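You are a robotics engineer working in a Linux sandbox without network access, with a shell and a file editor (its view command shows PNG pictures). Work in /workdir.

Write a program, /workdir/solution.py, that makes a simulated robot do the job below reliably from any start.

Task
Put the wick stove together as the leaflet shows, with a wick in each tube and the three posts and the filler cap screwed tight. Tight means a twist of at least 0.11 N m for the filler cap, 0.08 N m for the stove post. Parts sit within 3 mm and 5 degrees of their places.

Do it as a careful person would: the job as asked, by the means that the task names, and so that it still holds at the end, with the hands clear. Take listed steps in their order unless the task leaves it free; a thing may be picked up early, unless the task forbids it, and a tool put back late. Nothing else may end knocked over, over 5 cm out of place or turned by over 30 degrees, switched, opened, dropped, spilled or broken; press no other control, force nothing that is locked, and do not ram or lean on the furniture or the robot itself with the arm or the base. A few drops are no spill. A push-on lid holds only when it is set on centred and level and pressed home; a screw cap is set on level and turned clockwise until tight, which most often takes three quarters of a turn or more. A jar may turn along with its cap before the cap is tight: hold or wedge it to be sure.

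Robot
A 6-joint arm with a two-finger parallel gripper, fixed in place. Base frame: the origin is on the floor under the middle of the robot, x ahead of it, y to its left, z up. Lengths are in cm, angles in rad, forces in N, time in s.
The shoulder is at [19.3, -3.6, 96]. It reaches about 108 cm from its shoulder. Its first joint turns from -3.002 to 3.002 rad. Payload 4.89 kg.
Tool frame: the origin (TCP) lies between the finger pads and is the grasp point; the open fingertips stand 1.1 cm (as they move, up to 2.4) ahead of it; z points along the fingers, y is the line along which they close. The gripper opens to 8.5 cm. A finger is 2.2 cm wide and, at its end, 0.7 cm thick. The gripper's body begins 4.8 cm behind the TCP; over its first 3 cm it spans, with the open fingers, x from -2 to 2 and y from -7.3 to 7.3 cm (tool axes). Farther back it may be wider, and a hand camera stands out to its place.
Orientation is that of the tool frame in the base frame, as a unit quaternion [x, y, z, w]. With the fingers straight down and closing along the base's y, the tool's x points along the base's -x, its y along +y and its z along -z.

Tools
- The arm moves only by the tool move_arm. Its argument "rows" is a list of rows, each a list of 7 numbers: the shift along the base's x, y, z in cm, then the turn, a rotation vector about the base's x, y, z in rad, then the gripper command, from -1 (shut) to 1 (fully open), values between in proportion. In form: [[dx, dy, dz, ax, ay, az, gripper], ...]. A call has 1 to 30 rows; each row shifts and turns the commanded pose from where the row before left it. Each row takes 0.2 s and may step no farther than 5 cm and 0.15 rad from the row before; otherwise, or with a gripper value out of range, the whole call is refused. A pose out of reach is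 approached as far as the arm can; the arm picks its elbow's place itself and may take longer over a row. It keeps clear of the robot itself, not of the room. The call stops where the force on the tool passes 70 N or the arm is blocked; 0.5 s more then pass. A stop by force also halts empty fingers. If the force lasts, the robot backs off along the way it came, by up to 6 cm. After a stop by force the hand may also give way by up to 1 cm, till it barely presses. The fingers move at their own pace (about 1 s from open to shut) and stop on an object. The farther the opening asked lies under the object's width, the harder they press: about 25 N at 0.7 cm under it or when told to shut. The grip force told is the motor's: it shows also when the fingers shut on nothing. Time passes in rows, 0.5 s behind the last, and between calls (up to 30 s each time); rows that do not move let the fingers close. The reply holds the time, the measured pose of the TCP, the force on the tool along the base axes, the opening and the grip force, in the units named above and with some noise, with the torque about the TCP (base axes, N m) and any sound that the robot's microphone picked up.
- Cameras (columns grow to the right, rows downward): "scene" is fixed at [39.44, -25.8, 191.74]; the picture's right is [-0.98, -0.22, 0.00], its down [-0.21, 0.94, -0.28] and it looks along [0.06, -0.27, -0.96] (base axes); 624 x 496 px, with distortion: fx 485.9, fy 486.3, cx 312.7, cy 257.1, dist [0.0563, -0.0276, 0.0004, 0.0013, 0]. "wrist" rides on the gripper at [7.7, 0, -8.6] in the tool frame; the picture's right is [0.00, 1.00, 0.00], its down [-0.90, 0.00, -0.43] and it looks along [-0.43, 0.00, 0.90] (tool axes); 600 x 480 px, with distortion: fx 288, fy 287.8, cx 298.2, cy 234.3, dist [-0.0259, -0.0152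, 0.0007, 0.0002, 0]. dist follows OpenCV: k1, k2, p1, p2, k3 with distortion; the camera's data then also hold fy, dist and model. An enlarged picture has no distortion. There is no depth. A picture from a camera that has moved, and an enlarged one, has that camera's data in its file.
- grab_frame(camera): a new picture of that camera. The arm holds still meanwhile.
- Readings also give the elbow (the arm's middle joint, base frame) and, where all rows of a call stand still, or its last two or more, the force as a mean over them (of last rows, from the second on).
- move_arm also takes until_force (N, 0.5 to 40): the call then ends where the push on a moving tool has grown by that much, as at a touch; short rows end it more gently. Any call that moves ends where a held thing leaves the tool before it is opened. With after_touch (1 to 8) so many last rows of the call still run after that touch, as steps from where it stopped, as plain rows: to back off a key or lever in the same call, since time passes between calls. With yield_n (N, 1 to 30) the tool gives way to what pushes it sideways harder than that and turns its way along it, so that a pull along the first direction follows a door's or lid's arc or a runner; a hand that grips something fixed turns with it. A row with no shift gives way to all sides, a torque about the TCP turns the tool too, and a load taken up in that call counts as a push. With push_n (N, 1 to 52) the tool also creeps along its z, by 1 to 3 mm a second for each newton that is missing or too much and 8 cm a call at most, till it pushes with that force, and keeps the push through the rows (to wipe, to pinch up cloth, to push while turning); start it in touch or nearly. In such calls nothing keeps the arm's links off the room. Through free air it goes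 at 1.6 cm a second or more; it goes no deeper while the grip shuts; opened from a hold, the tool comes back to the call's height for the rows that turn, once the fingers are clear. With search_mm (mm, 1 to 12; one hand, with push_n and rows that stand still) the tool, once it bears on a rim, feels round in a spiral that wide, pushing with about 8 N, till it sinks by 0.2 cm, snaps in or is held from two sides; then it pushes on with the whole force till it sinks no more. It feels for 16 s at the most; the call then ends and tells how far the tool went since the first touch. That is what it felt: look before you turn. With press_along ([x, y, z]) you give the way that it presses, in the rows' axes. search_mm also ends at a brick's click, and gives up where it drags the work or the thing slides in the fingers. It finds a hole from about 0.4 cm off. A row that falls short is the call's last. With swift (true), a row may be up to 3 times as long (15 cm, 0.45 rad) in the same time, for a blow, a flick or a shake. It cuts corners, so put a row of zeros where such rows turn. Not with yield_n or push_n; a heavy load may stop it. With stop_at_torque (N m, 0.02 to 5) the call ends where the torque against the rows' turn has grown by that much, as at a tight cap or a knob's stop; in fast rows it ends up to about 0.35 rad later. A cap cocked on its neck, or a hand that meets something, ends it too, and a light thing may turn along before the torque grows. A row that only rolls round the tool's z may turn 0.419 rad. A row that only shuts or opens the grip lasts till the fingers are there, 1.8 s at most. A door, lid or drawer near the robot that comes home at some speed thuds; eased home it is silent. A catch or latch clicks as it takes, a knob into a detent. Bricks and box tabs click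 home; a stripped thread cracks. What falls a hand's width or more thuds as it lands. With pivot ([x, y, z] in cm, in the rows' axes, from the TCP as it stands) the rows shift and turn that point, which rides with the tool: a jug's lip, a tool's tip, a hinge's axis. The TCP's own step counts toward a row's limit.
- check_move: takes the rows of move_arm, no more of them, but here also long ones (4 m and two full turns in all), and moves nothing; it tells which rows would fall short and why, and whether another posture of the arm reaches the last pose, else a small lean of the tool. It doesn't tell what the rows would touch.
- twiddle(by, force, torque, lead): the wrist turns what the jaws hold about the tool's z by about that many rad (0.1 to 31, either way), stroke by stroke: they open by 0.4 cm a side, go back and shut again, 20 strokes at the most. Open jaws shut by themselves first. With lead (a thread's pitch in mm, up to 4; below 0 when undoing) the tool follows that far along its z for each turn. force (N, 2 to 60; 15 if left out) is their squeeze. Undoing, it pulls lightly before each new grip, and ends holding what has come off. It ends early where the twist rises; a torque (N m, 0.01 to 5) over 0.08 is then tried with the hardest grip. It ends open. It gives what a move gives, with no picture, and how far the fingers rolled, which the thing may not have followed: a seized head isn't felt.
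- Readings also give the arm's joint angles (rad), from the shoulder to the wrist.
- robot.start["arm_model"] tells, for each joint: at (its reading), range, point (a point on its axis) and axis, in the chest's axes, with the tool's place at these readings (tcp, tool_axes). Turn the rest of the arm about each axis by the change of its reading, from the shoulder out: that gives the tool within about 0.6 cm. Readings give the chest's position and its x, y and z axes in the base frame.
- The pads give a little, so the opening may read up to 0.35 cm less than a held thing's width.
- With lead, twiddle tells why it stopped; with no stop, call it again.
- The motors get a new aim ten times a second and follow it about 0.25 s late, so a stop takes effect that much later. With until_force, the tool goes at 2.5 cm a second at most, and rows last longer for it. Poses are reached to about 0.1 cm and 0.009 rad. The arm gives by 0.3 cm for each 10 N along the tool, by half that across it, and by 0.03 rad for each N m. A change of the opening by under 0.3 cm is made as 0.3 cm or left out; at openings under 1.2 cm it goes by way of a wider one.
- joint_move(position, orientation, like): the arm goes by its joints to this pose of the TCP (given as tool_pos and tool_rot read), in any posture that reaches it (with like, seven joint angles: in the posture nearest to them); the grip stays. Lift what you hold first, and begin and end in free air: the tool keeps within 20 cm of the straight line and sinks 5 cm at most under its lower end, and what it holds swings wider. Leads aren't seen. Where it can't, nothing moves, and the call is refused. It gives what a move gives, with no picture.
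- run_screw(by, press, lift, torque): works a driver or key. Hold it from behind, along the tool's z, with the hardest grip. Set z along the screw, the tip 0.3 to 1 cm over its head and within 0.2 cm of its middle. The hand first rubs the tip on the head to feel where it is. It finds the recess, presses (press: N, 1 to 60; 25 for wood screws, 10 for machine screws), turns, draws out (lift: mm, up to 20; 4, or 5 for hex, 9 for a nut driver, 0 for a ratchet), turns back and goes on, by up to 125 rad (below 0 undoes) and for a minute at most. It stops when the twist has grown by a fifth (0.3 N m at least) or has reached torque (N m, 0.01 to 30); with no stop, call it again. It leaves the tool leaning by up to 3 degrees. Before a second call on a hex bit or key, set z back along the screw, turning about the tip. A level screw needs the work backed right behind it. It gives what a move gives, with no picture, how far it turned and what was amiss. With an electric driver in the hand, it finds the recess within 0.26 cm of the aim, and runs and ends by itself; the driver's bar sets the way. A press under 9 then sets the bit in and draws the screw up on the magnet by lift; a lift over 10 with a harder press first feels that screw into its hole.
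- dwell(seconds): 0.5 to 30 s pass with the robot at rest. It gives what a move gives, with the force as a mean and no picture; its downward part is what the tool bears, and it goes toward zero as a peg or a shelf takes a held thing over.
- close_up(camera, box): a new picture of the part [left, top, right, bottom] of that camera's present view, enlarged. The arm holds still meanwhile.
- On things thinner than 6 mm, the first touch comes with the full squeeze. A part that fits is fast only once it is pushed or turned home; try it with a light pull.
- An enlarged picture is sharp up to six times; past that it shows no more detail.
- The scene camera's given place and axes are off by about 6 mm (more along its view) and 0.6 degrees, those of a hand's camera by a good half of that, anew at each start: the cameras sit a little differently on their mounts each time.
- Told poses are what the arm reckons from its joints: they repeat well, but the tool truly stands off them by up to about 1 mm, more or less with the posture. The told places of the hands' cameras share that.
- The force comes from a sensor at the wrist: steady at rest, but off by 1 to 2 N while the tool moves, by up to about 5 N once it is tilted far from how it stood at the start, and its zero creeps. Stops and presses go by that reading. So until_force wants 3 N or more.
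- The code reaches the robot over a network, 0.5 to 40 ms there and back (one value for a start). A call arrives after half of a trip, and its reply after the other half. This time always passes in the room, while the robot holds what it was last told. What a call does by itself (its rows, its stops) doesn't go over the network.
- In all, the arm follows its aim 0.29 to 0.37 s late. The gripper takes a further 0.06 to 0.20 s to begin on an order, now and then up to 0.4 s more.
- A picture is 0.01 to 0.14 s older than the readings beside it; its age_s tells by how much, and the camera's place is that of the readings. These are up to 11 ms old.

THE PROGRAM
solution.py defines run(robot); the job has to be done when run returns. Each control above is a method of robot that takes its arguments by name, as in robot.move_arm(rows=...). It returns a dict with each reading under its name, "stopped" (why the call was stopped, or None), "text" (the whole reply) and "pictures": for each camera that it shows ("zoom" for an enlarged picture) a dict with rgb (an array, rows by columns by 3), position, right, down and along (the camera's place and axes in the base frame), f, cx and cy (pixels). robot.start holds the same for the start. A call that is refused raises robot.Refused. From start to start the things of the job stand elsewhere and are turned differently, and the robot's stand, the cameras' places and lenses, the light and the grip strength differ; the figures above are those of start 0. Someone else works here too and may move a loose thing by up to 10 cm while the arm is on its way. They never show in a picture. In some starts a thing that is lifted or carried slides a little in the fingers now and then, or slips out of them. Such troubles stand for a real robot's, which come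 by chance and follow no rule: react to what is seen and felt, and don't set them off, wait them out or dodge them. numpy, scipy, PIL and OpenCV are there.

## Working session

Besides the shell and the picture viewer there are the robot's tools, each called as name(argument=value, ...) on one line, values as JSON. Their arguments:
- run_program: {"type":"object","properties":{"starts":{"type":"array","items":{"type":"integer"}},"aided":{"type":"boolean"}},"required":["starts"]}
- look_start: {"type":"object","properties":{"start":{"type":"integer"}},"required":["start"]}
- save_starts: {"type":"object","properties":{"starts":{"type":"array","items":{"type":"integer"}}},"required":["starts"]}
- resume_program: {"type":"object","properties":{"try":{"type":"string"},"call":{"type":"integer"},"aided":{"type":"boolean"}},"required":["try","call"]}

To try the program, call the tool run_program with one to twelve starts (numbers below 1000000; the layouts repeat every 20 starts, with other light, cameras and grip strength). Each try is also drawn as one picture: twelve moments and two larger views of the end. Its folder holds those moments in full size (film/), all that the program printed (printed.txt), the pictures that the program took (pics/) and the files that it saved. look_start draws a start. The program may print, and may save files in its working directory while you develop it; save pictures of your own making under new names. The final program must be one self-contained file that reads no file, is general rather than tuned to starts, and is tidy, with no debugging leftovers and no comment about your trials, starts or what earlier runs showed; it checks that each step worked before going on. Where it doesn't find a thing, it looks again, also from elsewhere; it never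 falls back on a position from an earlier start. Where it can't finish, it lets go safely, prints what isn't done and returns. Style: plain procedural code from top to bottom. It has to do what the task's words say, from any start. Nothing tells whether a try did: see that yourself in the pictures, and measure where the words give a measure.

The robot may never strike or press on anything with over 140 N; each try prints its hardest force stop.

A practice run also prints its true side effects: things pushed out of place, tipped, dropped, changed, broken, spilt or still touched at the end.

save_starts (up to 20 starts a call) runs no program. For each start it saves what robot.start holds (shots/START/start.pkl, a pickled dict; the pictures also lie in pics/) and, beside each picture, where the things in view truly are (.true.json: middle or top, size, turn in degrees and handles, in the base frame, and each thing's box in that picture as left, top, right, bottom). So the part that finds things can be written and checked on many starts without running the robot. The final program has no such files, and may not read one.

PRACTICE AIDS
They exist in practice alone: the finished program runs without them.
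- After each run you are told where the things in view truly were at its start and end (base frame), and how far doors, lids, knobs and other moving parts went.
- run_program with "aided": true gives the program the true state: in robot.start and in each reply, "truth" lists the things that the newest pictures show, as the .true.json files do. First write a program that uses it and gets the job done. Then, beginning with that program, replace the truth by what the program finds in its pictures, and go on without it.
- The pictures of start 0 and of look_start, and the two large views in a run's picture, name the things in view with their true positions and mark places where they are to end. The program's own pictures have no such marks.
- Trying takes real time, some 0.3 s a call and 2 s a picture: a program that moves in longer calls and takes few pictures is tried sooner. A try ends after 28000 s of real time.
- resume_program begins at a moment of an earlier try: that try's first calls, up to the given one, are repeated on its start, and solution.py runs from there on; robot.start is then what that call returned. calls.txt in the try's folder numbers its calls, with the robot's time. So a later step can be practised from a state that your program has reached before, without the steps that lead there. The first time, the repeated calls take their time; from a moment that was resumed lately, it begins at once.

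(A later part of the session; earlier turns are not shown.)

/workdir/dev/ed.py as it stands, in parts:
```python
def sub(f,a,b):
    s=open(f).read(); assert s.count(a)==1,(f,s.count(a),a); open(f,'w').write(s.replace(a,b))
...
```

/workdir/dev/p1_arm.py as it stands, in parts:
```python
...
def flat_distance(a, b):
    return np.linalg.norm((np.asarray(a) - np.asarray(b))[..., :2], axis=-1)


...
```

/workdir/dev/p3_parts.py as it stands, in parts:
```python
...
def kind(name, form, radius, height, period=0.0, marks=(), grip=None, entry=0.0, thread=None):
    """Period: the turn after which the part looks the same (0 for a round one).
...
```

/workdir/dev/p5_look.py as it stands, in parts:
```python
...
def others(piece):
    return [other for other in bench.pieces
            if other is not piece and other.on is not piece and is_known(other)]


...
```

```bash
cd /workdir; cat dev/p6_hand.py dev/p7_steps.py; cat dev/dbg.py dev/e0.py dev/build.sh
```

```text
# ---------------------------------------------------------------- getting about

HOVER = 7.0


def within_reach(pose, height):
    """The pose at that height, drawn in toward the robot as far as its reach asks."""
    place = np.array([*pose[0][:2], height])
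    inward = -ray(bearing(place - BASE_AXIS))
    for pull in range(40):
        if reachable((place + pull * inward, pose[1])):
            return place + pull * inward, pose[1]
    return place, pose[1]


def travel(goal):
    """Goes up, over whatever stands on the way, and gently down to the goal; slower with a load."""
    height, lifting, crossing = bench.height + 30, 4.5, 4.5
    for piece in riders(arm):
        path = np.linspace(pose_of(piece)[0], chain(goal, piece.pose)[0], 20)
        tops = [bounds(other, 0)[:, 2].max() for other in others(piece)
                if flat_distance(path, pose_of(other)[0]).min() < other.kind.radius + piece.kind.radius + 8]
        corners = carry(invert(arm.pose), bounds(piece, 0))
        hang = -min((corners @ end[1][2]).min() for end in (arm.pose, goal))
        height, lifting, crossing = max(tops + [bench.height + 11]) + 3.5 + hang, 0.7, 2.0
    rise, fall = ([within_reach(end, z) for z in np.arange(height, end[0][2] + 0.5, -4.0)]
                  for end in (arm.pose, goal))
    for leg, pace in ((rise[::-1], {"step": lifting}), (fall[:1] or [goal], {"step": crossing}),
                      (fall[1:] + [goal] if fall else [], {"until_force": 15})):
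        if leg and move(*leg, **pace):
            raise Trouble("the arm met something on its way")
    if np.linalg.norm(arm.pose[0] - goal[0]) > 1.0:
        move(goal)


def hand_points(hand, opening):
    """Points on the fingers, palm, camera and wrist, and the room that each takes up."""
    half, tip = opening / 2, tip_length(opening)
    corners = [(1.1, half + 0.7, tip), (1.1, half + 1.3, tip - 0.7), (1.1, half + 1.3, tip - 2.2),
               (1.6, half + 2.2, tip - 3.8), (2, half + 3.4, -4.8), (2, half + 3.4, -7.8), (3, 3, -5.5), (4, 4, -11)]
    points = [(a * x, b * y, z) for x, y, z in corners for a in (-1, 0, 1) for b in (-1, 1)]
    points += [(x, y, z) for x in (-5.6, 6.5, 10.2) for y in (-2, 0, 2) for z in (-8.3, -13)]
    outer, inner, side = wrist_points(hand)
    housings = [outer, inner, inner - 0.5 * SIDE_OFFSET * side, inner - SIDE_OFFSET * side]
    return np.vstack([carry(hand, points), housings]), np.r_[np.zeros(len(points)), [7.0] * len(housings)]


def room_round(hands, opening, piece):
    """For each pose of the hand: how near it comes to the other pieces."""
    points = np.array([hand_points(hand, opening)[0] for hand in hands])
    gaps = points[..., 2] - bench.height + 1.5
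    for other in others(piece):
        gaps = np.minimum(gaps, distances(carry(invert(pose_of(other)), points), other.kind.form.solids))
    gaps = (gaps - hand_points(hands[0], opening)[1]).min(1)
    rims = np.vstack([carry(pose_of(other), other.kind.form.edges[::4, :3]) for other in others(piece)])
    local = np.array([carry(invert(hand), rims[flat_distance(rims, hands[0][0]) < 28]) for hand in hands])
    return np.minimum(gaps, distances(local, hand_solids(opening) + body_solids(opening)).min(1, initial=np.inf))


def crowding(hands, opening, piece, room):
    """For each pose of the hand: a cost for having less than that room, and for being over things."""
    points = np.array([hand_points(hand, opening)[0] for hand in hands])
    bare = np.max([sample(view.bare, project(view, points)) for view in bench.overviews], axis=0)
    return 9 * np.clip(1 - room_round(hands, opening, piece) / room, 0, 1) ** 2 + 8 * (1 - bare).mean(1)


def clear_lift(piece):
    """How far above its seat a piece is clear of all that is on the tank."""
    return bounds(bench.tank, 0)[:, 2].max() - seat_of(piece)[0][2] + 2.0


def reachable_turns(piece, hold, spare):
    """The like positions of its seat at which the hand can set a piece down, with that hold on it."""
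    turns, lift = [], clear_lift(piece) * UP
    for angle in np.arange(0, 2 * np.pi - 0.01, piece.kind.period or np.pi / 12):
        seat = (piece.seat[0], spin(angle) @ piece.seat[1])
        hand = chain(chain(bench.tank.pose, seat), invert(hold))
        if reachable(hand, spare) and reachable(shifted(hand, lift), spare):
            turns.append((seat, hand))
    return turns


# ---------------------------------------------------------------- picking up


def grasps_on(piece):
    """The ways to take a piece, as poses of the hand, each with its lean."""
    its_kind, grip = piece.kind, piece.kind.grip
    height = grip.tips + 0.8 * (its_kind in SLEEVES and piece.on is bench.tank)
    depth = min(its_kind.height - height, 2.7)
    if its_kind is RING:
        ways = [(fin - side * np.pi / 2, side) for fin in FINS for side in (-1, 1)]
    else:
        ways = [(k * np.pi / 12, side) for k in range(24) for side in ((-1, 1) if grip.aside else (0,))]
    for heading, side in ways:
        for lean in np.arange(0, 0.75, 0.1):
            rotation = hand_turn(heading, lean)
            tips = side * grip.aside * rotation[:, 1] + (height + 1.1 * np.sin(lean)) * UP
            tips += depth / 2 * np.tan(lean) * ray(heading)
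            yield chain(pose_of(piece), (tips - tip_length(grip.width) * rotation[:, 2], rotation)), lean


def plan_grasp(piece):
    """Of the grasps that reach both the piece and its seat, the one with most room and least lean."""
    hands, costs = [], []
    for hand, lean in grasps_on(piece):
        if reachable(hand) and reachable(shifted(hand, HOVER * UP)):
            blocked = sum(flat_distance(hand[0], other[0]) < 2.5
                          and np.linalg.norm(turn_between(hand[1], other[1])) < 0.4 for other in piece.blocked)
            hands.append(hand)
            costs.append(4 * lean + 0.3 * abs(roll_of(hand) - 0.2) ** 2 + 4 * blocked)
    opening = piece.kind.grip.opening
    for index in np.argsort(costs + crowding(hands, opening, piece, 1.5)) if hands else ():
        hand = hands[index]
        if (room_round([shifted(hand, HOVER * UP)], opening, piece)[0] > 0.3
                and reachable_turns(piece, chain(invert(hand), pose_of(piece)), 1.5)):
            return hand
    raise Trouble(f"the {piece.kind.name} is out of reach")


def pad_point(piece):
    """The middle of the patch by which the piece is held."""
    return carry(arm.pose, (tip_length(piece.kind.grip.width) - 0.7) * UP)


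def holds(piece):
    """Tells whether the fingers stand as far apart as the piece is wide."""
    width = arm.reply["width"]
    return width > 0.08 and abs(width - piece.kind.grip.width) < 0.45


def check_hold(piece, fresh=False):
    """Measures how the piece sits in the fingers, and tells how far it has slid along its axis.

    Just after the grip its depth in them is known; later it is likeliest to slide along them.
    While its foot is hidden, only a clear change counts.
    """
    view, axes, pivot = look(bounds(piece, 1.2)), arm.pose[1], pad_point(piece)
    pose, spreads = pose_of(piece), (0.1, 0.03, 0.015) if fresh else (0.025, 0.02, 0.06)
    form, spreads = prepare([view], piece, pose[0]), (*spreads, 0.01, 0.02, 0.02)
    found, quality = refine([view], form, pose, spreads, axes, 6.0, pivot)
    angles = np.arange(-0.4, 0.41, 0.02)[:, None]
    for swings, across in (([np.eye(3)], 0.05), (turn(angles * axes[:, 1]), 0.6), (turn(angles * UP / 2), 0.6)):
        if quality < 0.7 and holds(piece):
            poses = [(pivot + swing @ (pose[0] - pivot), swing @ pose[1]) for swing in swings]
            shifts = grid(0.1, across * axes[:, 0], 0.1 * axes[:, 1], 1.1 * UP) - 0.7 * UP
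            slid = refine([view], form, sweep([view], form, poses, shifts, 0.1), spreads, axes, 6.0, pivot)
            if slid[1] > quality + 0.1:
                found, quality = slid
    if quality < 0.5 or not holds(piece):
        raise Trouble(f"the {piece.kind.name} has slipped in the fingers")
    if outline(view, form, found)[0][:, 2].min() < 1.0 or np.linalg.norm(found[0] - pose[0]) > 0.25:
        put(piece, found, arm)
    return carry(invert(found), pivot)[2] - carry(invert(pose), pivot)[2]


def way_off(piece):
    """The direction in which the open fingers come clear of a piece."""
    return pose_of(piece)[1][:, 2] if piece.kind in SLEEVES else UP


def back_off(piece):
    set_opening(piece.kind.grip.opening)
    move(shifted(arm.pose, 4 * way_off(piece)), shifted(arm.pose, 4 * way_off(piece) + (HOVER - 4) * UP), step=2.0)


def reach_round(piece):
    """Brings the open fingers round the piece, wherever it stands by then."""
    stand = piece.on or piece
    for _ in range(6):
        if not is_known(stand):
            search(stand)
        grasp, before = plan_grasp(piece), pose_of(piece)
        arm.grip = 2 * piece.kind.grip.opening / FULL_OPENING - 1
        travel(shifted(grasp, 4 * way_off(piece) + (HOVER - 4) * UP))
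        if not sight(stand) or flat_distance(before[0], pose_of(piece)[0]) > 2.0:
            continue
        grasp = chain(pose_of(piece), chain(invert(before), grasp))
        move(shifted(grasp, 4 * way_off(piece)))
        if not move(grasp, step=0.5, until_force=6):
            return settle(grasp)
        piece.blocked.append(grasp)
        back_off(piece)
    raise Trouble(f"the fingers cannot get round the {piece.kind.name}")


def lift_out(piece):
    """Lifts what the fingers have shut on; sets it down again if it is stuck or slides in them."""
    start, stand, pose = arm.pose, piece.on, pose_of(piece)
    if stand is not bench.tank:
        piece.home = (stand, piece.pose)
    put(piece, pose, arm)
    piece.pose[0][1] = np.sign(piece.pose[0][1]) * piece.kind.grip.aside
    stuck = move(shifted(start, 4 * UP), step=0.5, until_force=8) and arm.pose[0][2] < start[0][2] + 1.5
    if not stuck and check_hold(piece, fresh=True) < 0.4:
        return True
    move(start, step=0.25, until_force=4)
    put(piece, pose, stand)
    return False


def pick_up(piece):
    for _ in range(4):
        reach_round(piece)
        set_opening(0)
        if holds(piece) and lift_out(piece):
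            return
        back_off(piece)
    raise Trouble(f"the {piece.kind.name} could not be picked up")


def put_back(piece):
    """Sets a held piece down where it came from."""
    stand, pose = piece.home
    hand = chain(chain(pose_of(stand), pose) if stand else pose, invert(piece.pose))
    travel(shifted(hand, HOVER * UP))
    move(shifted(hand, 3.5 * UP))
    move(shifted(hand, -0.3 * UP), step=0.2, until_force=4)
    piece.on, piece.pose = piece.home
    back_off(piece)


def recover(piece):
    """Looks for a piece that has fallen: in its slot, at its seat, and on the bench round about."""
    last, arm.grip = pose_of(piece)[0], 1.0
    for piece.on, piece.pose in (piece.home, (bench.tank, piece.seat)):
        if piece.on and is_known(piece) and flat_distance(pose_of(piece)[0], last) < 4:
            top = carry(pose_of(piece), piece.kind.height * UP)
            travel(within_reach(viewpoint(top, 22, 0.2), top[2] + 12))
            view = look(bounds(piece, 1.2))
            pose, quality = refine([view], prepare([view], piece, top), pose_of(piece), (0.1, 0.1, 0.2) + (0.03,) * 3)
            if quality > 0.6:
                return put(piece, pose, piece.on)
    piece.on = piece.pose = None
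    for roll in (0.2, 1.6, -1.3):
        travel(within_reach(viewpoint(np.array([*last[:2], bench.height]), 40, roll), bench.height + 32))
        if identify(piece, [look()], last, 25):
            return
    search(piece)


# ---------------------------------------------------------------- setting down


def seat_of(piece):
    return chain(bench.tank.pose, piece.seat)


def hand_for(piece, lift=0.0):
    """The pose of the hand that has the piece that far above its seat."""
    return shifted(chain(seat_of(piece), invert(piece.pose)), lift * UP)


def gap_under(piece):
    return (pose_of(piece)[0] - seat_of(piece)[0])[2]


def choose_turn(piece):
    """Turns the seat to the one of its like positions that suits the hand and its camera best."""
    turns = reachable_turns(piece, piece.pose, 0.8)
    if not turns:
        raise Trouble(f"the seat of the {piece.kind.name} is out of reach")
    seats, hands = zip(*turns)
    foot, solids = carry(piece.seat, hoop(piece.kind.radius, 2.0)[:, :3]), loaded_form(bench.tank, True).solids
    costs = [0.3 * abs(roll_of(hand) - 0.2) ** 2
             + 5 * hidden(foot, carry(invert(bench.tank.pose), carry(hand, arm.mount[0])), solids).mean()
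             for hand in hands]
    piece.seat = seats[np.argmin(costs + crowding(hands, piece.kind.grip.width + 0.8, piece, 0.6))]


def track_tank(around=None):
    """Measures the tank by what is fast on it; tells whether it stands about where it stood."""
    tank = bench.tank
    view = look(bounds(tank, 0) if around is None else around)
    for exact in (True, False):
        form = prepare([view], tank, tank.pose[0], exact)
        pose, quality = refine([view], form, tank.pose, (0.1, 0.1, 0.02, 0, 0, 0.005), reach=7.0)
        if quality > 0.48 and len(outline(view, form, pose)[0]) > 40:
            if exact or flat_distance(pose[0], tank.pose[0]) > 0.2:
                tank.pose = pose
            return True
    return False


def measure_tank():
    """Looks at the whole tank from above, past whatever the hand holds, and finds it anew if need be."""
    tank = bench.tank
    for roll in (0.2, 1.5, -1.2):
        if not is_known(tank):
            search(tank)
        rotation = hand_turn(arm_heading(tank.pose[0]) + roll)
        travel(within_reach((tank.pose[0] - 5.5 * rotation[:, 0], rotation), bench.height + 39))
        if sight(tank):
            return
    raise Trouble("the tank could not be measured")


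def line_up(piece, lift):
    """Brings the piece to hang that far above its seat; fails if the tank is not where it was."""
    for _ in range(3):
        move(hand_for(piece, lift), step=1.5)
        check_hold(piece)
        around = carry(seat_of(piece), hoop(piece.kind.radius + 4, 1)[:, :3])
        if not track_tank(around if piece.kind is WICK else None):
            return False
        if np.linalg.norm(hand_for(piece, lift)[0] - arm.pose[0]) < 0.2:
            break
    return True


def bring(piece):
    """Carries the piece over its seat, clear of the stove."""
    for attempt in range(4):
        if attempt or not is_known(bench.tank):
            measure_tank()
        choose_turn(piece)
        travel(hand_for(piece, clear_lift(piece)))
        if line_up(piece, clear_lift(piece)):
            return
    raise Trouble("the tank could not be measured")


def sink(piece, attempt):
    """Lowers the piece straight down till it bears; later attempts aim along a widening spiral."""
    aside, entry = 0.1 * np.sqrt(max(attempt - 1, 0)) * ray(2.4 * attempt), piece.kind.entry
    move(shifted(hand_for(piece, entry + 0.3), aside), step=0.5)
    for _ in range(2):
        move(shifted(hand_for(piece, -0.3), aside), step=0.1 if entry < 2 else 0.15, until_force=4)
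        if gap_under(piece) < 0.2:
            break


def slip_in(piece, attempt):
    """Sets a sleeve inside a rim: dips one edge in, draws that against the rim, and levels it."""
    middle, rotation = seat_of(piece)
    side = ray(bearing(arm.pose[0] - middle) + 0.9 * np.sin(2.0 * attempt))
    back, beyond = (0.3, 0.45) if piece.kind is JACKET else (0.12, 0.3)

    def hand(tilt, out, edge):
        place = middle + out * side + (edge + tilt * piece.kind.radius) * UP
        return chain((place, turn(tilt * np.cross(UP, side)) @ rotation), invert(piece.pose))

    move(hand(0.08, -back, piece.kind.entry + 0.4), step=0.5)
    move(hand(0.08, -back, 0.2), step=0.1, until_force=4)
    move(hand(0.08, beyond, 0.2), step=0.1, until_force=5)
    move(*[hand(tilt, beyond, 0.2) for tilt in np.linspace(0.07, 0, 8)], until_force=4)
    move(hand(0, beyond / 2, -0.3), step=0.1, until_force=4)
    if gap_under(piece) < 0.2:
        move(hand(0, 0, 0.1), step=0.1)


def lower(piece):
    """Lowers the piece into its seat, or onto the start of its thread."""
    entry = piece.kind.entry
    for attempt in range(9):
        if not line_up(piece, entry + 0.7):
            raise Trouble("the tank has moved")
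        (slip_in if piece.kind in SLEEVES else sink)(piece, attempt)
        if gap_under(piece) < (entry - 0.3 if piece.kind.thread else 0.22) and track_tank():
            return
        move(shifted(arm.pose, (entry + 0.7 - gap_under(piece)) * UP), step=0.3)
    raise Trouble(f"the {piece.kind.name} does not go into its place")


def let_go(piece):
    """Opens the fingers just enough; one that is inside a sleeve has little room."""
    put(piece, pose_of(piece), bench.tank)
    if piece.kind in SLEEVES:
        set_opening(0.75)
        move(shifted(arm.pose, 0.12 * ray(bearing(arm.pose[0] - pose_of(piece)[0]))))
    else:
        set_opening(piece.kind.grip.width + 0.8)


def sits_right(piece):
    """Withdraws from a piece that has been let go, and tells whether it is in its seat."""
    tank, seat, snug, left = bench.tank, piece.seat, piece.kind in SNUG, piece.pose
    move(shifted(arm.pose, 4 * UP), step=1.0)
    above = shifted(arm.pose, 4 * UP)
    for rise in (0.0, 5.0):
        piece.pose = seat
        move(shifted(above, rise * UP))
        if not track_tank():
            measure_tank()
            travel(shifted(above, rise * UP))
        view, fits = look(bounds(piece, 1.0)), []
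        form = prepare([view], piece, pose_of(piece)[0])
        for start in (seat, (seat[0] + (left[0] - seat[0]) * UP, seat[1]) if snug else left):
            pose, spreads = chain(tank.pose, start), (0.1, 0.1, 0.1, 0.02, 0.02, 0.01)
            if snug:
                pose = refine([view], form, pose, (0, 0, 0.2, 0, 0, 0))[0]
                spreads = (0.02, 0.02, 0, 0.01, 0.01, 0)
            fits.append(refine([view], form, pose, spreads))
        pose, quality = max(fits, key=lambda fit: fit[1])
        put(piece, pose, tank)
        if quality > 0.55 and np.linalg.norm(piece.pose[0] - seat[0]) < 0.3 and tilt_of(pose) < 0.035:
            if snug:
                piece.pose = seat
            return True
    return False


# ---------------------------------------------------------------- screwing


def stand_round(piece):
    """Stands the open hand upright round a piece that is on its thread."""
    piece.pose = shifted(piece.seat, gap_under(piece) * UP)
    height = piece.kind.thread.tips + tip_length(piece.kind.grip.width)
    upright = (pose_of(piece)[0] + height * UP, hand_turn(heading_of(arm.pose[1])))
    if move(upright, step=0.3, until_force=6):
        raise Trouble(f"the fingers cannot get round the {piece.kind.name}")
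    settle(upright)


def twist(piece, angle, torque):
    """Turns a piece along its thread; tells why that stopped early, if it did."""
    lead = float(np.copysign(piece.kind.thread.lead, angle))
    reply = take_reply(arm.robot.twiddle(by=angle, force=20, torque=torque, lead=lead))
    arm.grip = 2 * reply["width"] / FULL_OPENING - 1
    return reply["stopped"] or ""


def screw_tight(piece):
    """Tells whether the twist was reached, and not before the thread had taken."""
    stand_round(piece)
    for stretch in range(4):
        stop = twist(piece, 20.0, piece.kind.thread.torque)
        if stop:
            return "torque asked for" in stop and (stretch > 0 or arm.reply["fingers rolled"] > np.pi)
    return False


def unscrew(piece):
    """Takes a piece off its thread again, and puts it back where it came from."""
    reach_round(piece)
    stand_round(piece)
    if any("come off" in twist(piece, -4.0, 0.3) for _ in range(10)):
        set_opening(0)
        drop = piece.kind.thread.tips + tip_length(piece.kind.grip.width)
        put(piece, (arm.pose[0] - drop * UP, pose_of(piece)[1]), bench.tank)
        if holds(piece) and lift_out(piece):
            return put_back(piece)
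    back_off(piece)
    raise Trouble(f"the {piece.kind.name} does not come off its thread")
# ---------------------------------------------------------------- the job


def lay_out():
    """Makes the pieces, and gives those to be fitted in the leaflet's order."""
    bench.tank = add_piece(TANK)
    cap, spreader, jacket, ring, plate, middle, narrow, wick_block, post_block = (
        add_piece(k) for k in (CAP, SPREADER, JACKET, RING, PLATE, MIDDLE, NARROW, WICK_BLOCK, POST_BLOCK))
    wicks = [add_piece(WICK, wick_block, (slot, np.eye(3))) for slot in WICK_SLOTS]
    posts = [add_piece(POST, post_block, (slot, np.eye(3))) for slot in POST_SLOTS]
    floor = (BOSS_TOP + PLATE_FLOOR) * UP
    steps = [(cap, NECK + WASHER_TOP * UP),
             (plate, BOSS_TOP * UP),
             *[(wick, tube + TANK_TOP * UP) for wick, tube in zip(wicks, TUBES)],
             (narrow, floor),
             (spreader, floor + (NARROW.height - SPREADER.entry) * UP),
             (middle, floor),
             (jacket, floor),
             *[(post, stud + WASHER_TOP * UP) for post, stud in zip(posts, STUDS)],
             (ring, (WASHER_TOP + SHOULDER) * UP)]
    for piece, place in steps:
        piece.seat = (place, spin(bearing(TUBES[0])) if piece is plate else np.eye(3))
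    return [piece for piece, _ in steps]


def wake(robot):
    arm.robot, arm.optics = robot, make_view(robot.start["pictures"]["wrist"])
    take_reply(robot.start)
    arm.mount = chain(invert(arm.pose), arm.optics.told)


def install(piece):
    """Fetches a piece and fits it, over again if it doesn't end up right."""
    for attempt in range(5):
        try:
            if piece.on is arm and holds(piece):
                put_back(piece)
            elif piece.on is arm:
                recover(piece)
                if piece.on is bench.tank and not piece.kind.thread and sits_right(piece):
                    return
            if attempt:
                measure_tank()
            if piece.on is bench.tank and piece.kind.thread:
                unscrew(piece)
            pick_up(piece)
            bring(piece)
            lower(piece)
            let_go(piece)
            tight = not piece.kind.thread or screw_tight(piece)
            if sits_right(piece) and tight:
                return
            raise Trouble(f"the {piece.kind.name} does not sit right")
        except Trouble as trouble:
            reason = trouble
    raise reason


def withdraw():
    """Sets down what the hand still holds, and lifts it clear of the work."""
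    for piece in riders(arm):
        if holds(piece):
            put_back(piece)
    move(shifted(arm.pose, 4 * UP), within_reach(arm.pose, max(bench.height + 42, arm.pose[0][2] + 4)))


def run(robot):
    left = lay_out()
    wake(robot)
    try:
        survey(robot)
        while left:
            install(left[0])
            left.pop(0)
    except (Trouble, robot.Refused) as trouble:
        print(f"Stopped: {trouble}. Not fitted: {', '.join(piece.kind.name for piece in left)}.")
    try:
        withdraw()
    except (Trouble, robot.Refused) as trouble:
        print(f"The hand is not clear: {trouble}.")


# ======== development harness
import pickle,os,time,sys,traceback
np.set_printoptions(suppress=True,precision=3,linewidth=200)
D=SimpleNamespace(n=0,log=open('log.txt','w'),k=0,pics=True,t0=time.time(),last=None)
def note(*a):
    print(f'[{D.n}]',*a,file=D.log,flush=True)
class Proxy:
    def __init__(s,r): s.r=r; s.start=r.start; s.Refused=r.Refused
    def __getattr__(s,name):
        def f(**k):
            D.n+=1; r=getattr(s.r,name)(**k)
            if r.get('truth'): D.truth=r['truth']
            if name not in('grab_frame','close_up'):
                kk={a:b for a,b in k.items() if a!='rows'}
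                if kk or r['stopped'] or 'heard' in r['text'] or 'sound' in r['text']:
                    t=r['text']; extra=[l for l in t.split('\n') if not l.startswith(('clock','tool_','ft_','wrist_','width','finger_','joint','elbow','chest'))]
                    note(' ',name,kk,len(k.get('rows',[])),'z %.2f'%r['tool_pos'][2],'F',r['ft_force'],'T',r['wrist_torque'],'w',r['width'],' '.join(extra)[:400])
            return r
        return f
def overlay(v,form,pose,label):
    im=(v.rgb[...,::-1]*1.25).clip(0,255).astype(np.uint8).copy()
    P,_=outline(v,form,pose)
    if len(P):
        for u in project(v,carry(pose,P)): cv2.circle(im,tuple(int(x) for x in np.round(u*16)),14,(255,0,255),-1,cv2.LINE_AA,4)
    cv2.putText(im,label,(5,20),0,.65,(0,255,255),2); return im
_prepare=prepare
def prepare(views,piece,place,exact=False):
    D.last=piece; return _prepare(views,piece,place,exact)
_refine=refine
def refine(views,form,pose,spreads,axes=np.eye(3),reach=5.0,pivot=None):
    p,q=_refine(views,form,pose,spreads,axes,reach,pivot); who=sys._getframe(1).f_code.co_name; D.k+=1
    name=D.last.kind.name if D.last else ''
    note(f'  fit#{D.k} {who} {name} q={q:.2f} n={sum(len(outline(v,form,p)[0]) for v in views)}',p[0],'d',axes.T@(p[0]-pose[0]),axes.T@turn_between(pose[1],p[1]),'tilt %.3f'%tilt_of(p))
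    if D.pics:
        os.makedirs('fits',exist_ok=True); cv2.imwrite(f'fits/{D.k:03d}.jpg',overlay(views[0],form,p,f'{D.k} [{D.n}] {who} {name} {q:.2f}'))
    return p,q
KINDS={k.name:k for k in (TANK,CAP,PLATE,WICK,NARROW,SPREADER,MIDDLE,JACKET,POST,RING,WICK_BLOCK,POST_BLOCK)}
def save_state(tag,extra=None):
    idx=lambda o:None if o is None else 'arm' if o is arm else [i for i,p in enumerate(bench.pieces) if p is o][0]
    P=[{**vars(p),'kind':p.kind.name,'on':idx(p.on),'home':None} for p in bench.pieces]
    if not os.path.exists('over.pkl'): pickle.dump([SimpleNamespace(**{k:(np.zeros((480,600,1),bool) if k=='rgb' else x) for k,x in vars(v).items() if k in('rgb','pose','told','focal','centre','dist','bare')}) for v in bench.overviews],open('over.pkl','wb'))
    o=arm.optics; o=SimpleNamespace(rgb=np.zeros((480,600,1),bool),focal=o.focal,centre=o.centre,dist=o.dist,pose=o.pose)
    pickle.dump(dict(P=P,n=D.n,bench={k:v for k,v in vars(bench).items() if k not in('pieces','overviews','tank')},arm={**{k:v for k,v in vars(arm).items() if k not in('robot','optics','reply')},'optics':o,'reply':{k:v for k,v in arm.reply.items() if k!='pictures'}},extra=extra),open(f'state_{tag}.pkl','wb'))
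    note('STATE',tag,'call',D.n,'t %.0f'%arm.reply['clock'],'real %.0f'%(time.time()-D.t0))
def load_state(robot,run_,tag):
    S=pickle.load(open(f'/workdir/runs/{run_}/state_{tag}.pkl','rb'))
    bench.overviews=pickle.load(open(f'/workdir/runs/{run_}/over.pkl','rb')); vars(bench).update(S['bench']); vars(arm).update(S['arm']); arm.robot=robot
    bench.pieces[:]=[SimpleNamespace(**{'blocked':[],'home':None,'fell':False,**p,'kind':KINDS[p['kind']]}) for p in S['P']]
    for p in bench.pieces: p.on=None if p.on is None else arm if p.on=='arm' else bench.pieces[p.on]
    bench.tank=bench.pieces[0]; D.n=S['n']
    return S['extra']
def truth(name):
    look(); take_reply(arm.robot.dwell(seconds=.5))
    return [(t['centre'],t['foot_top_z'],t['tilt'],t['yaw']) for t in getattr(D,'truth',[]) if name in t['name']]

class Abort(Exception): pass
def of_kind(k): return [p for p in bench.pieces if p.kind is k]
_Trouble=Trouble
def _tinit(s,*a):
    Exception.__init__(s,*a); note('TROUBLE',*a); print(f'[{D.n}]',*a)
Trouble.__init__=_tinit
_install=install
def install(piece):
    i=[k for k,p in enumerate(bench.pieces) if p is piece][0]; save_state(f's{i}')
    note('STEP',i,piece.kind.name); _install(piece)
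def wrapnote(name,f):
    g=globals()[name]
    def h(*a,**k):
        r=g(*a,**k); note(name.upper(),*f(r,*a)); return r
    globals()[name]=h
for nm in('sink','slip_in'): wrapnote(nm,lambda r,p,a:(p.kind.name,'attempt',a,'gap %.2f'%gap_under(p),'off',(pose_of(p)[0]-seat_of(p)[0])[:2]))
wrapnote('sits_right',lambda r,p:(p.kind.name,r,p.pose[0]-p.seat[0]))
wrapnote('screw_tight',lambda r,p,*a:(p.kind.name,r))
wrapnote('plan_grasp',lambda r,p:(p.kind.name,r[0],'lean %.2f roll %.2f'%(np.arccos(min(1,-r[1][2,2])),roll_of(r))))
wrapnote('identify',lambda r,p,*a:(p.kind.name,r and (p.pose[0],round(tilt_of(p.pose),1))))
_run=run
def run(robot):
    robot=Proxy(robot)
    try: _run(robot)
    except Abort as e: print('ABORT',e); look(); robot.grab_frame(camera='scene')
    finally: note('END t %.0f'%arm.reply['clock'],'real %.0f'%(time.time()-D.t0))
def resume(robot,run_,tag):
    """goes on from the step saved as tag"""
    robot=Proxy(robot); steps=lay_out(); idx=[[k for k,p in enumerate(bench.pieces) if p is s][0] for s in steps]
    load_state(robot,run_,tag); first=idx.index(int(tag[1:]))
    for i,s in zip(idx,steps): bench.pieces[i].seat=s.seat
    return [bench.pieces[i] for i in idx[first:]]
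#!/bin/bash
cd /workdir/dev; cat p1_arm.py p2_vision.py p3_parts.py p4_find.py p5_look.py p6_hand.py p7_steps.py > ../solution.py
[ -n "$1" ] && cat dbg.py "$@" >> ../solution.py
python3 -m pyflakes ../solution.py 2>/dev/null | head; python3 -m py_compile ../solution.py && wc -l ../solution.py
```

```bash
cd /workdir; dev/build.sh; ls runs/042_start49 runs/042_start49/film | head -40; grep -n "STEP 7" -A45 runs/042_start49/log.txt | cut -c1-260 | head -70
```

```text
1414 ../solution.py
runs/042_start49:
calls.txt
film
film.png
fits
log.txt
over.pkl
pics
printed.txt
solution.py
state_s1.pkl
state_s10.pkl
state_s11.pkl
state_s12.pkl
state_s13.pkl
state_s14.pkl
state_s15.pkl
state_s16.pkl
state_s17.pkl
state_s5.pkl
state_s7.pkl

runs/042_start49/film:
00_0s.png
01_23s.png
02_47s.png
03_75s.png
04_97s.png
05_203s.png
06_245s.png
07_307s.png
08_360s.png
09_422s.png
10_524s.png
11_600s.png
274:[317] STEP 7 narrow chimney
275-[317] PLAN_GRASP narrow chimney [ 78.43  -24.484  79.197] lean 0.00 roll 0.24
276-[320]   move_arm {'until_force': 15} 5 z 86.28 F [0.2, -0.3, -0.4] T [0.05, 0.02, 0.01] w 7.64 
277-[321]   fit#158 fit_standing narrow chimney q=0.97 n=294 [ 78.487 -24.41   72.835] d [-0.093  0.073  0.   ] [0. 0. 0.] tilt 0.000
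278-[323]   move_arm {'until_force': 6} 9 z 79.23 F [-0.2, 0.0, -0.1] T [0.02, -0.02, 0.0] w 7.64 
279-[327]   move_arm {'until_force': 8} 9 z 83.28 F [-0.3, 0.3, -1.4] T [-0.02, -0.05, -0.02] w 5.72 
280-[328]   fit#159 check_hold narrow chimney q=0.98 n=240 [ 78.459 -24.47   76.762] d [ 0.005 -0.004 -0.018] [ 0.001 -0.002 -0.   ] tilt 0.002
281-[329]   move_arm {} 17 z 87.33 F [-0.3, 0.1, -0.9] T [-0.01, -0.05, -0.01] w 3.36 stopped in row 7: the held thing left the tool; the commanded pose is now the measured one
282-[329] TROUBLE the narrow chimney has slipped out of the fingers
283-[332]   fit#160 fit_standing narrow chimney q=0.30 n=248 [ 87.741 -36.641  72.835] d [0.073 0.088 0.   ] [0. 0. 0.] tilt 0.000
284-[332]   fit#161 fit_standing narrow chimney q=0.29 n=251 [ 90.791 -26.295  72.835] d [-0.163  0.005  0.   ] [0. 0. 0.] tilt 0.000
285-[332]   fit#162 fit_standing narrow chimney q=0.23 n=251 [ 72.263 -31.678  72.835] d [-0.119 -0.092  0.   ] [0. 0. 0.] tilt 0.000
286-[332]   fit#163 fit_standing narrow chimney q=0.27 n=268 [ 93.153 -34.84   72.835] d [-0.8   -0.255  0.   ] [0. 0. 0.] tilt 0.000
287-[332] IDENTIFY narrow chimney False
288-[334]   fit#164 fit_standing narrow chimney q=0.27 n=256 [ 89.121 -39.947  72.835] d [0.167 0.067 0.   ] [0. 0. 0.] tilt 0.000
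289-[334]   fit#165 fit_standing narrow chimney q=0.37 n=296 [ 82.297 -29.819  72.835] d [-0.014  0.052  0.   ] [0. 0. 0.] tilt 0.000
290-[334]   fit#166 fit_standing narrow chimney q=0.31 n=249 [ 89.074 -29.264  72.835] d [-0.166 -0.035  0.   ] [0. 0. 0.] tilt 0.000
291-[334] IDENTIFY narrow chimney False
292-[336]   fit#167 fit_standing narrow chimney q=0.18 n=246 [ 99.104 -29.807  72.835] d [-0.207  0.493  0.   ] [0. 0. 0.] tilt 0.000
293-[336]   fit#168 fit_standing narrow chimney q=0.20 n=266 [ 90.714 -23.886  72.835] d [-0.026  0.057  0.   ] [0. 0. 0.] tilt 0.000
294-[336]   fit#169 fit_standing narrow chimney q=0.27 n=292 [ 83.471 -26.298  72.835] d [ 0.018 -0.07   0.   ] [0. 0. 0.] tilt 0.000
295-[336]   fit#170 fit_standing narrow chimney q=0.30 n=253 [ 75.756 -31.207  72.835] d [0.088 0.022 0.   ] [0. 0. 0.] tilt 0.000
296-[336] IDENTIFY narrow chimney False
297-[342]   fit#171 fit_standing narrow chimney q=0.43 n=539 [ 86.578 -70.728  72.835] d [ 0.174 -0.096  0.   ] [0. 0. 0.] tilt 0.000
298-[342]   fit#172 fit_standing narrow chimney q=0.38 n=269 [  53.455 -119.344   72.835] d [-0.164 -0.212  0.   ] [0. 0. 0.] tilt 0.000
299-[342]   fit#173 fit_standing narrow chimney q=0.34 n=489 [ 93.23  -62.708  72.835] d [-0.174  0.209  0.   ] [0. 0. 0.] tilt 0.000
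300-[342]   fit#174 fit_standing narrow chimney q=0.24 n=452 [ 46.476 -75.076  72.835] d [-0.642  0.127  0.   ] [0. 0. 0.] tilt 0.000
301-[342] IDENTIFY narrow chimney (array([ 86.578, -70.728,  72.835]), np.float64(0.0))
302-[344]   fit#175 fit_standing tank q=0.85 n=1815 [ 58.9   -58.663  72.857] d [ 0.037 -0.023  0.   ] [0.    0.    0.001] tilt 0.000
303-[344] TROUBLE the narrow chimney is out of reach
304-[346]   fit#176 fit_standing tank q=0.83 n=1813 [ 58.869 -58.645  72.857] d [-0.031  0.018  0.   ] [ 0.  0. -0.] tilt 0.000
305-[346] TROUBLE the narrow chimney is out of reach
306-[348]   fit#177 fit_standing tank q=0.84 n=1812 [ 58.894 -58.649  72.857] d [ 0.025 -0.003  0.   ] [0. 0. 0.] tilt 0.000
307-[348] TROUBLE the narrow chimney is out of reach
308-[350]   fit#178 fit_standing tank q=0.83 n=1813 [ 58.856 -58.653  72.857] d [-0.038 -0.004  0.   ] [ 0.  0. -0.] tilt 0.000
309-[350] TROUBLE the narrow chimney is out of reach
310-[351] END t 600 real 615
```

View /workdir/start0/pics/000_scene.png

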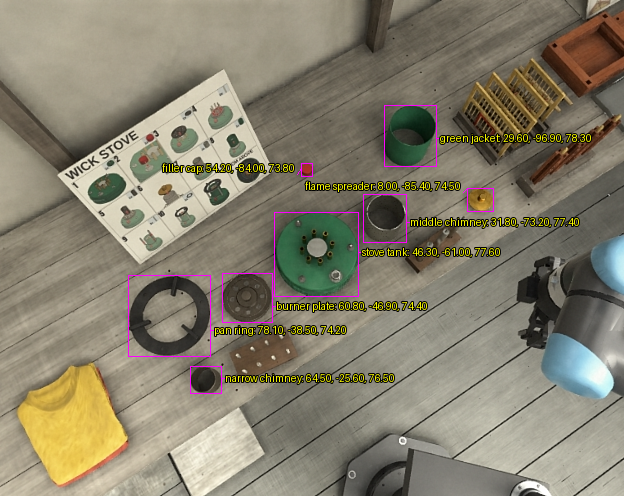

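```bash
cd /workdir; ls runs/042_start49/pics | tail -22 | tr '\n' ' '; echo; ls runs/043_start49/pics | tr '\n' ' '; echo; cat runs/043_start49/log.txt | cut -c1-250 | tail -30; cat dev/mt.py; cat dev/ed.py
```

```text
363_zoom.json 363_zoom.png 367_wrist.json 367_wrist.png 369_wrist.json 369_wrist.png 372_wrist.json 372_wrist.png 374_wrist.json 374_wrist.png 376_wrist.json 376_wrist.png 378_wrist.json 378_wrist.png 380_zoom.json 380_zoom.png 382_zoom.json 382_zoom.png 384_zoom.json 384_zoom.png 386_zoom.json 386_zoom.png 
364_zoom.json 364_zoom.png 368_wrist.json 368_wrist.png 
import cv2,numpy as np,sys
def mont(ims,name,cols=3,size=(600,480)):
    ims=[cv2.resize(i,size,interpolation=cv2.INTER_AREA) for i in ims]
    while len(ims)%cols: ims.append(ims[0]*0)
    cv2.imwrite(f'/workdir/view/{name}.png',np.vstack([np.hstack(ims[i:i+cols]) for i in range(0,len(ims),cols)]))
if __name__=='__main__':
    mont([cv2.imread(f) for f in sys.argv[3:]],sys.argv[1],int(sys.argv[2]))
def sub(f,a,b):
    s=open(f).read(); assert s.count(a)==1,(f,s.count(a),a); open(f,'w').write(s.replace(a,b))
def fn(f,name,new):
    """replace a top-level def"""
    import re
    s=open(f).read(); m=re.search(r'^def '+name+r'\(.*?(?=^\S|\Z)',s,re.S|re.M) 
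    i=s.index('def '+name+'(') if s.startswith('def '+name+'(') else s.index('\ndef '+name+'(')+1
    m=re.compile(r'\n\n\n(?=\S)|\n*\Z').search(s,i)
    open(f,'w').write(s[:i]+new.strip('\n')+s[m.start():] if new.strip() else s[:i]+s[m.end():])cat: runs/043_start49/log.txt: No such file or directory
```

```bash
cd /workdir; grep -n "lying\|LYING" -r bak/039/*.py | head -30; sed -n '/^def fit_lying/,/^def identify/p' bak/039/p5_look.py; tail -25 runs/043_start49/solution.py
```

```text
bak/039/p5_look.py:113:def fit_lying(piece, views, middle, heading, slack, swing):
bak/039/p5_look.py:135:def lying_places(piece, views, middle, span):
bak/039/p5_look.py:147:            pose, quality = fit_lying(piece, [view], place, bearing(BASE_AXIS - place), 4.6, np.pi / 2)
bak/039/p5_look.py:157:        places += lying_places(piece, views, middle, min(span, 45))
bak/039/p5_look.py:168:            pose, quality = fit_lying(piece, views, middle, bearing(piece.pose[1][:, 2]), 1.8, 0.1)
def fit_lying(piece, views, middle, heading, slack, swing):
    """Fits a piece that lies on its side, its middle within slack of a place and its top toward heading."""
    form, step, half = prepare(views, piece, middle), np.clip(slack / 12, 0.1, 0.35), piece.kind.height / 2
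    headings = heading + np.linspace(-swing, swing, 2 * int(swing * half / (1.5 * step)) + 3)
    middle = np.array([*middle[:2], bench.height + piece.kind.radius])
    poses = [(middle - half * ray(angle), spin(angle) @ turn([0, np.pi / 2, 0]))
             for angle in (np.r_[headings, headings + np.pi] if piece.kind is POST else headings)]
    pose = sweep(views, form, poses, grid(step, slack * ray(0), slack * ray(np.pi / 2)), step)
    return refine(views, form, pose, (0.3, 0.3, 0, 0, 0, 0.05))


def standing_places(piece, views, middle, span):
    """Where a piece may stand within span of middle, as (merit, pose)."""
    for place, score in spot(views, piece.kind, bench.height, middle, span):
        taken = any(other.on is None and flat_distance(other.pose[0], place) < 0.6 * other.kind.radius
                    and other.kind is not RING for other in others(piece))
        showing = [view for view in views if shows(view, place)]
        if score > 0.3 and showing and not taken:
            pose, quality = fit_standing(piece, showing, (place, np.eye(3)), 2.0, np.pi)
            yield score + quality, pose


def lying_places(piece, views, middle, span):
    """Where a piece may lie on its side within span of middle, as (merit, pose)."""
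    for view in views:
        clear = view.free.copy()
        for other in others(piece):
            rim = project(view, carry(pose_of(other), other.kind.form.edges[:, :3]))
            cv2.fillConvexPoly(clear, cv2.convexHull(rim.astype(np.int32)), 0)
        view.slopes = [slope * cv2.erode(clear, np.ones((5, 5)))[..., None] for slope in view.slopes]
    for place in grid(9, span * ray(0), span * ray(np.pi / 2)) + (*middle[:2], bench.height):
        showing = [view for view in views if shows(view, place)]
        if showing and flat_distance(place, middle) < span + 4:
            view = min(showing, key=lambda view: flat_distance(view.pose[0], place))
            pose, quality = fit_lying(piece, [view], place, bearing(BASE_AXIS - place), 4.6, np.pi / 2)
            if len(outline(view, piece.kind.form, pose)[0]) > 45:
                yield 3 * quality - 1, pose


def identify(piece, views, middle, span):
def run(robot):
    g=2*5.4/8.5-1
    r=robot.move_arm(rows=[[0,0,0,0,0,0,g]]); print(r['width'],r['finger_force'])
    r=robot.move_arm(rows=[[0,0,.7,0,0,0,g]]*20); print(r['tool_pos'],r['width'],r['finger_force'],r['stopped'])
    r=robot.dwell(seconds=2); robot.grab_frame(camera='wrist')
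```

```bash
cd /workdir; ls runs/042_start49/pics | grep -E "^3[4-9]" | grep png | tr '\n' ' '; ls runs/040_start31/pics | grep -E "^3[3-9]" | grep png | tr '\n' ' '; P=runs/042_start49/pics; python3 dev/mt.py a 3 $(ls $P/*.png | grep -E "/(356|363|367|369|372)_") runs/043_start49/pics/368_wrist.png
```

```text
340_zoom.png 342_zoom.png 343_zoom.png 346_zoom.png 350_zoom.png 351_zoom.png 356_zoom.png 363_zoom.png 367_wrist.png 369_wrist.png 372_wrist.png 374_wrist.png 376_wrist.png 378_wrist.png 380_zoom.png 382_zoom.png 384_zoom.png 386_zoom.png 330_zoom.png 332_zoom.png 333_zoom.png 336_zoom.png 341_zoom.png 342_zoom.png 346_zoom.png 354_zoom.png 359_wrist.png 361_zoom.png 364_zoom.png 365_wrist.png 368_wrist.png 370_wrist.png 372_wrist.png 376_zoom.png 377_wrist.png 378_zoom.png 379_wrist.png 383_zoom.png 384_wrist.png 385_zoom.png 386_wrist.png 390_zoom.png 391_wrist.png 392_zoom.png 393_wrist.png 398_zoom.png 399_wrist.png 
```

View /workdir/view/a.png

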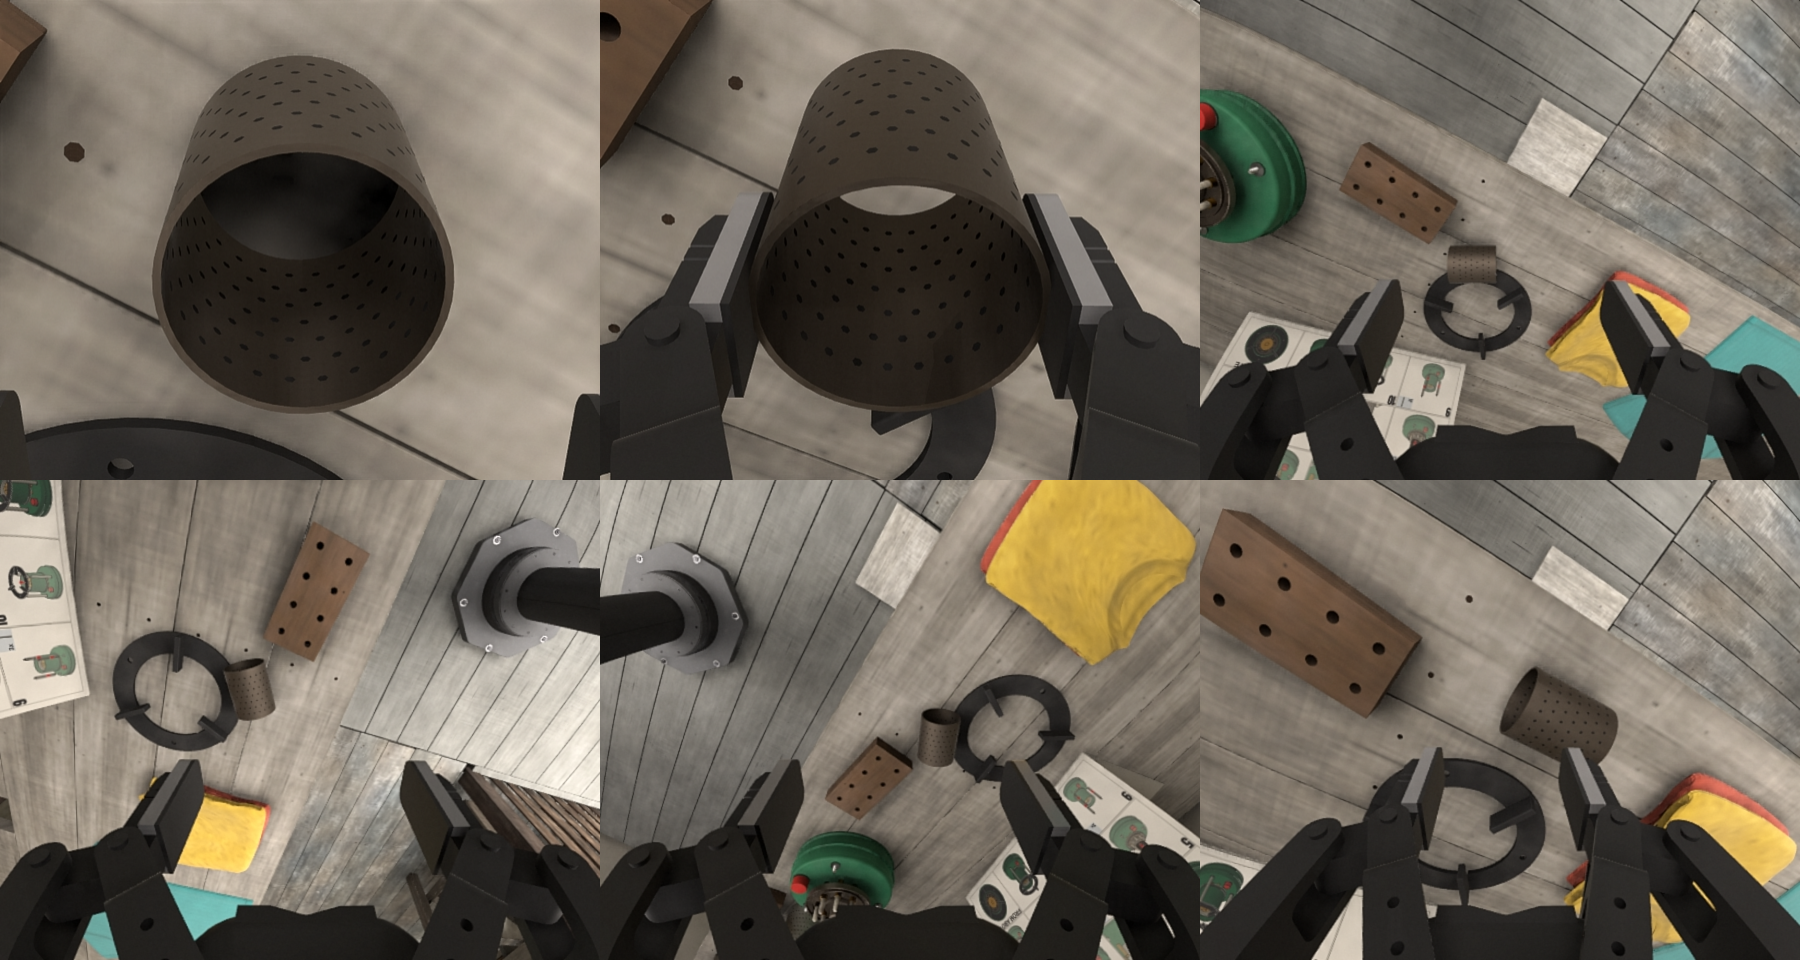

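```bash
cd /workdir/dev; cat > /tmp/e.py <<'EOF'
import sys; sys.path.insert(0,'/workdir/dev')
from ed import *
# stricter 'taken'
sub('p5_look.py','''        taken = any(other.on is None and flat_distance(other.pose[0], place) < 0.6 * other.kind.radius
                    and other.kind is not RING for other in others(piece))
''','''        taken = any(other.on is None and other.kind is not RING
                    and flat_distance(other.pose[0], place) < max(0.6 * other.kind.radius, footing(other, piece))
                    for other in others(piece))
''')
sub('p5_look.py','''def identify(piece''','''def footing(a, b):
    """The least distance at which two pieces can stand side by side."""
    return 0.0 if {a.kind.name, b.kind.name} & {WICK_BLOCK.name, POST_BLOCK.name} else a.kind.radius + b.kind.radius - 2.5


def identify(piece''')
EOF
grep -n "identify\|IDENT" ../runs/042_start49/log.txt | head -20; grep -n "SITS_RIGHT green" -B8 ../runs/042_start39/log.txt | cut -c1-220 | head -60
```

```text
3:[6] IDENTIFY tank (array([ 58.754, -58.477,  73.   ]), np.float64(0.0))
20:[37] IDENTIFY filler cap (array([ 33.782, -61.856,  72.835]), np.float64(0.0))
24:[37] IDENTIFY flame spreader (array([ 26.495, -83.941,  72.835]), np.float64(0.0))
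28:[37] IDENTIFY green jacket (array([ 39.44 , -93.595,  72.835]), np.float64(0.0))
31:[37] IDENTIFY pan ring (array([ 94.173, -33.565,  72.835]), np.float64(0.0))
36:[37] IDENTIFY burner plate (array([ 80.183, -47.011,  72.835]), np.float64(0.0))
41:[37] IDENTIFY middle chimney (array([ 44.41 , -73.939,  72.835]), np.float64(0.0))
45:[37] IDENTIFY narrow chimney (array([ 78.43 , -24.484,  72.835]), np.float64(0.0))
48:[37] IDENTIFY wick block (array([ 69.976, -36.888,  72.835]), np.float64(0.0))
50:[37] IDENTIFY post block (array([ 35.747, -68.529,  72.835]), np.float64(0.0))
287:[332] IDENTIFY narrow chimney False
291:[334] IDENTIFY narrow chimney False
296:[336] IDENTIFY narrow chimney False
301:[342] IDENTIFY narrow chimney (array([ 86.578, -70.728,  72.835]), np.float64(0.0))
354-[429] SLIP_IN green jacket attempt 0 gap 0.06 off [ 0.027 -0.07 ]
355-[430]   fit#195 track_tank tank q=0.86 n=185 [ 55.794 -46.324  72.835] d [ 0.01   0.011 -0.006] [0. 0. 0.] tilt 0.000
356-[435]   fit#196 track_tank tank q=0.77 n=279 [ 55.795 -46.344  72.844] d [ 0.001 -0.02   0.009] [ 0.     0.    -0.001] tilt 0.000
357-[436]   fit#197 sits_right green jacket q=0.53 n=262 [ 55.743 -46.322  81.249] d [-0.052  0.022  0.005] [ 0.     0.008 -0.   ] tilt 0.008
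358-[436]   fit#198 sits_right green jacket q=0.54 n=265 [ 55.748 -46.319  81.268] d [-0.058  0.073 -0.027] [0.002 0.01  0.   ] tilt 0.013
359-[438]   fit#199 track_tank tank q=0.83 n=286 [ 55.781 -46.306  72.838] d [-0.014  0.038 -0.007] [ 0.     0.    -0.001] tilt 0.000
360-[439]   fit#200 sits_right green jacket q=0.51 n=286 [ 55.75  -46.326  81.269] d [-0.03  -0.02   0.032] [-0.001 -0.     0.   ] tilt 0.001
361-[439]   fit#201 sits_right green jacket q=0.48 n=284 [ 55.742 -46.322  81.246] d [-0.05   0.032 -0.042] [-0.     0.009  0.   ] tilt 0.013
362:[439] SITS_RIGHT green jacket False [0.018 0.032 0.032]
```

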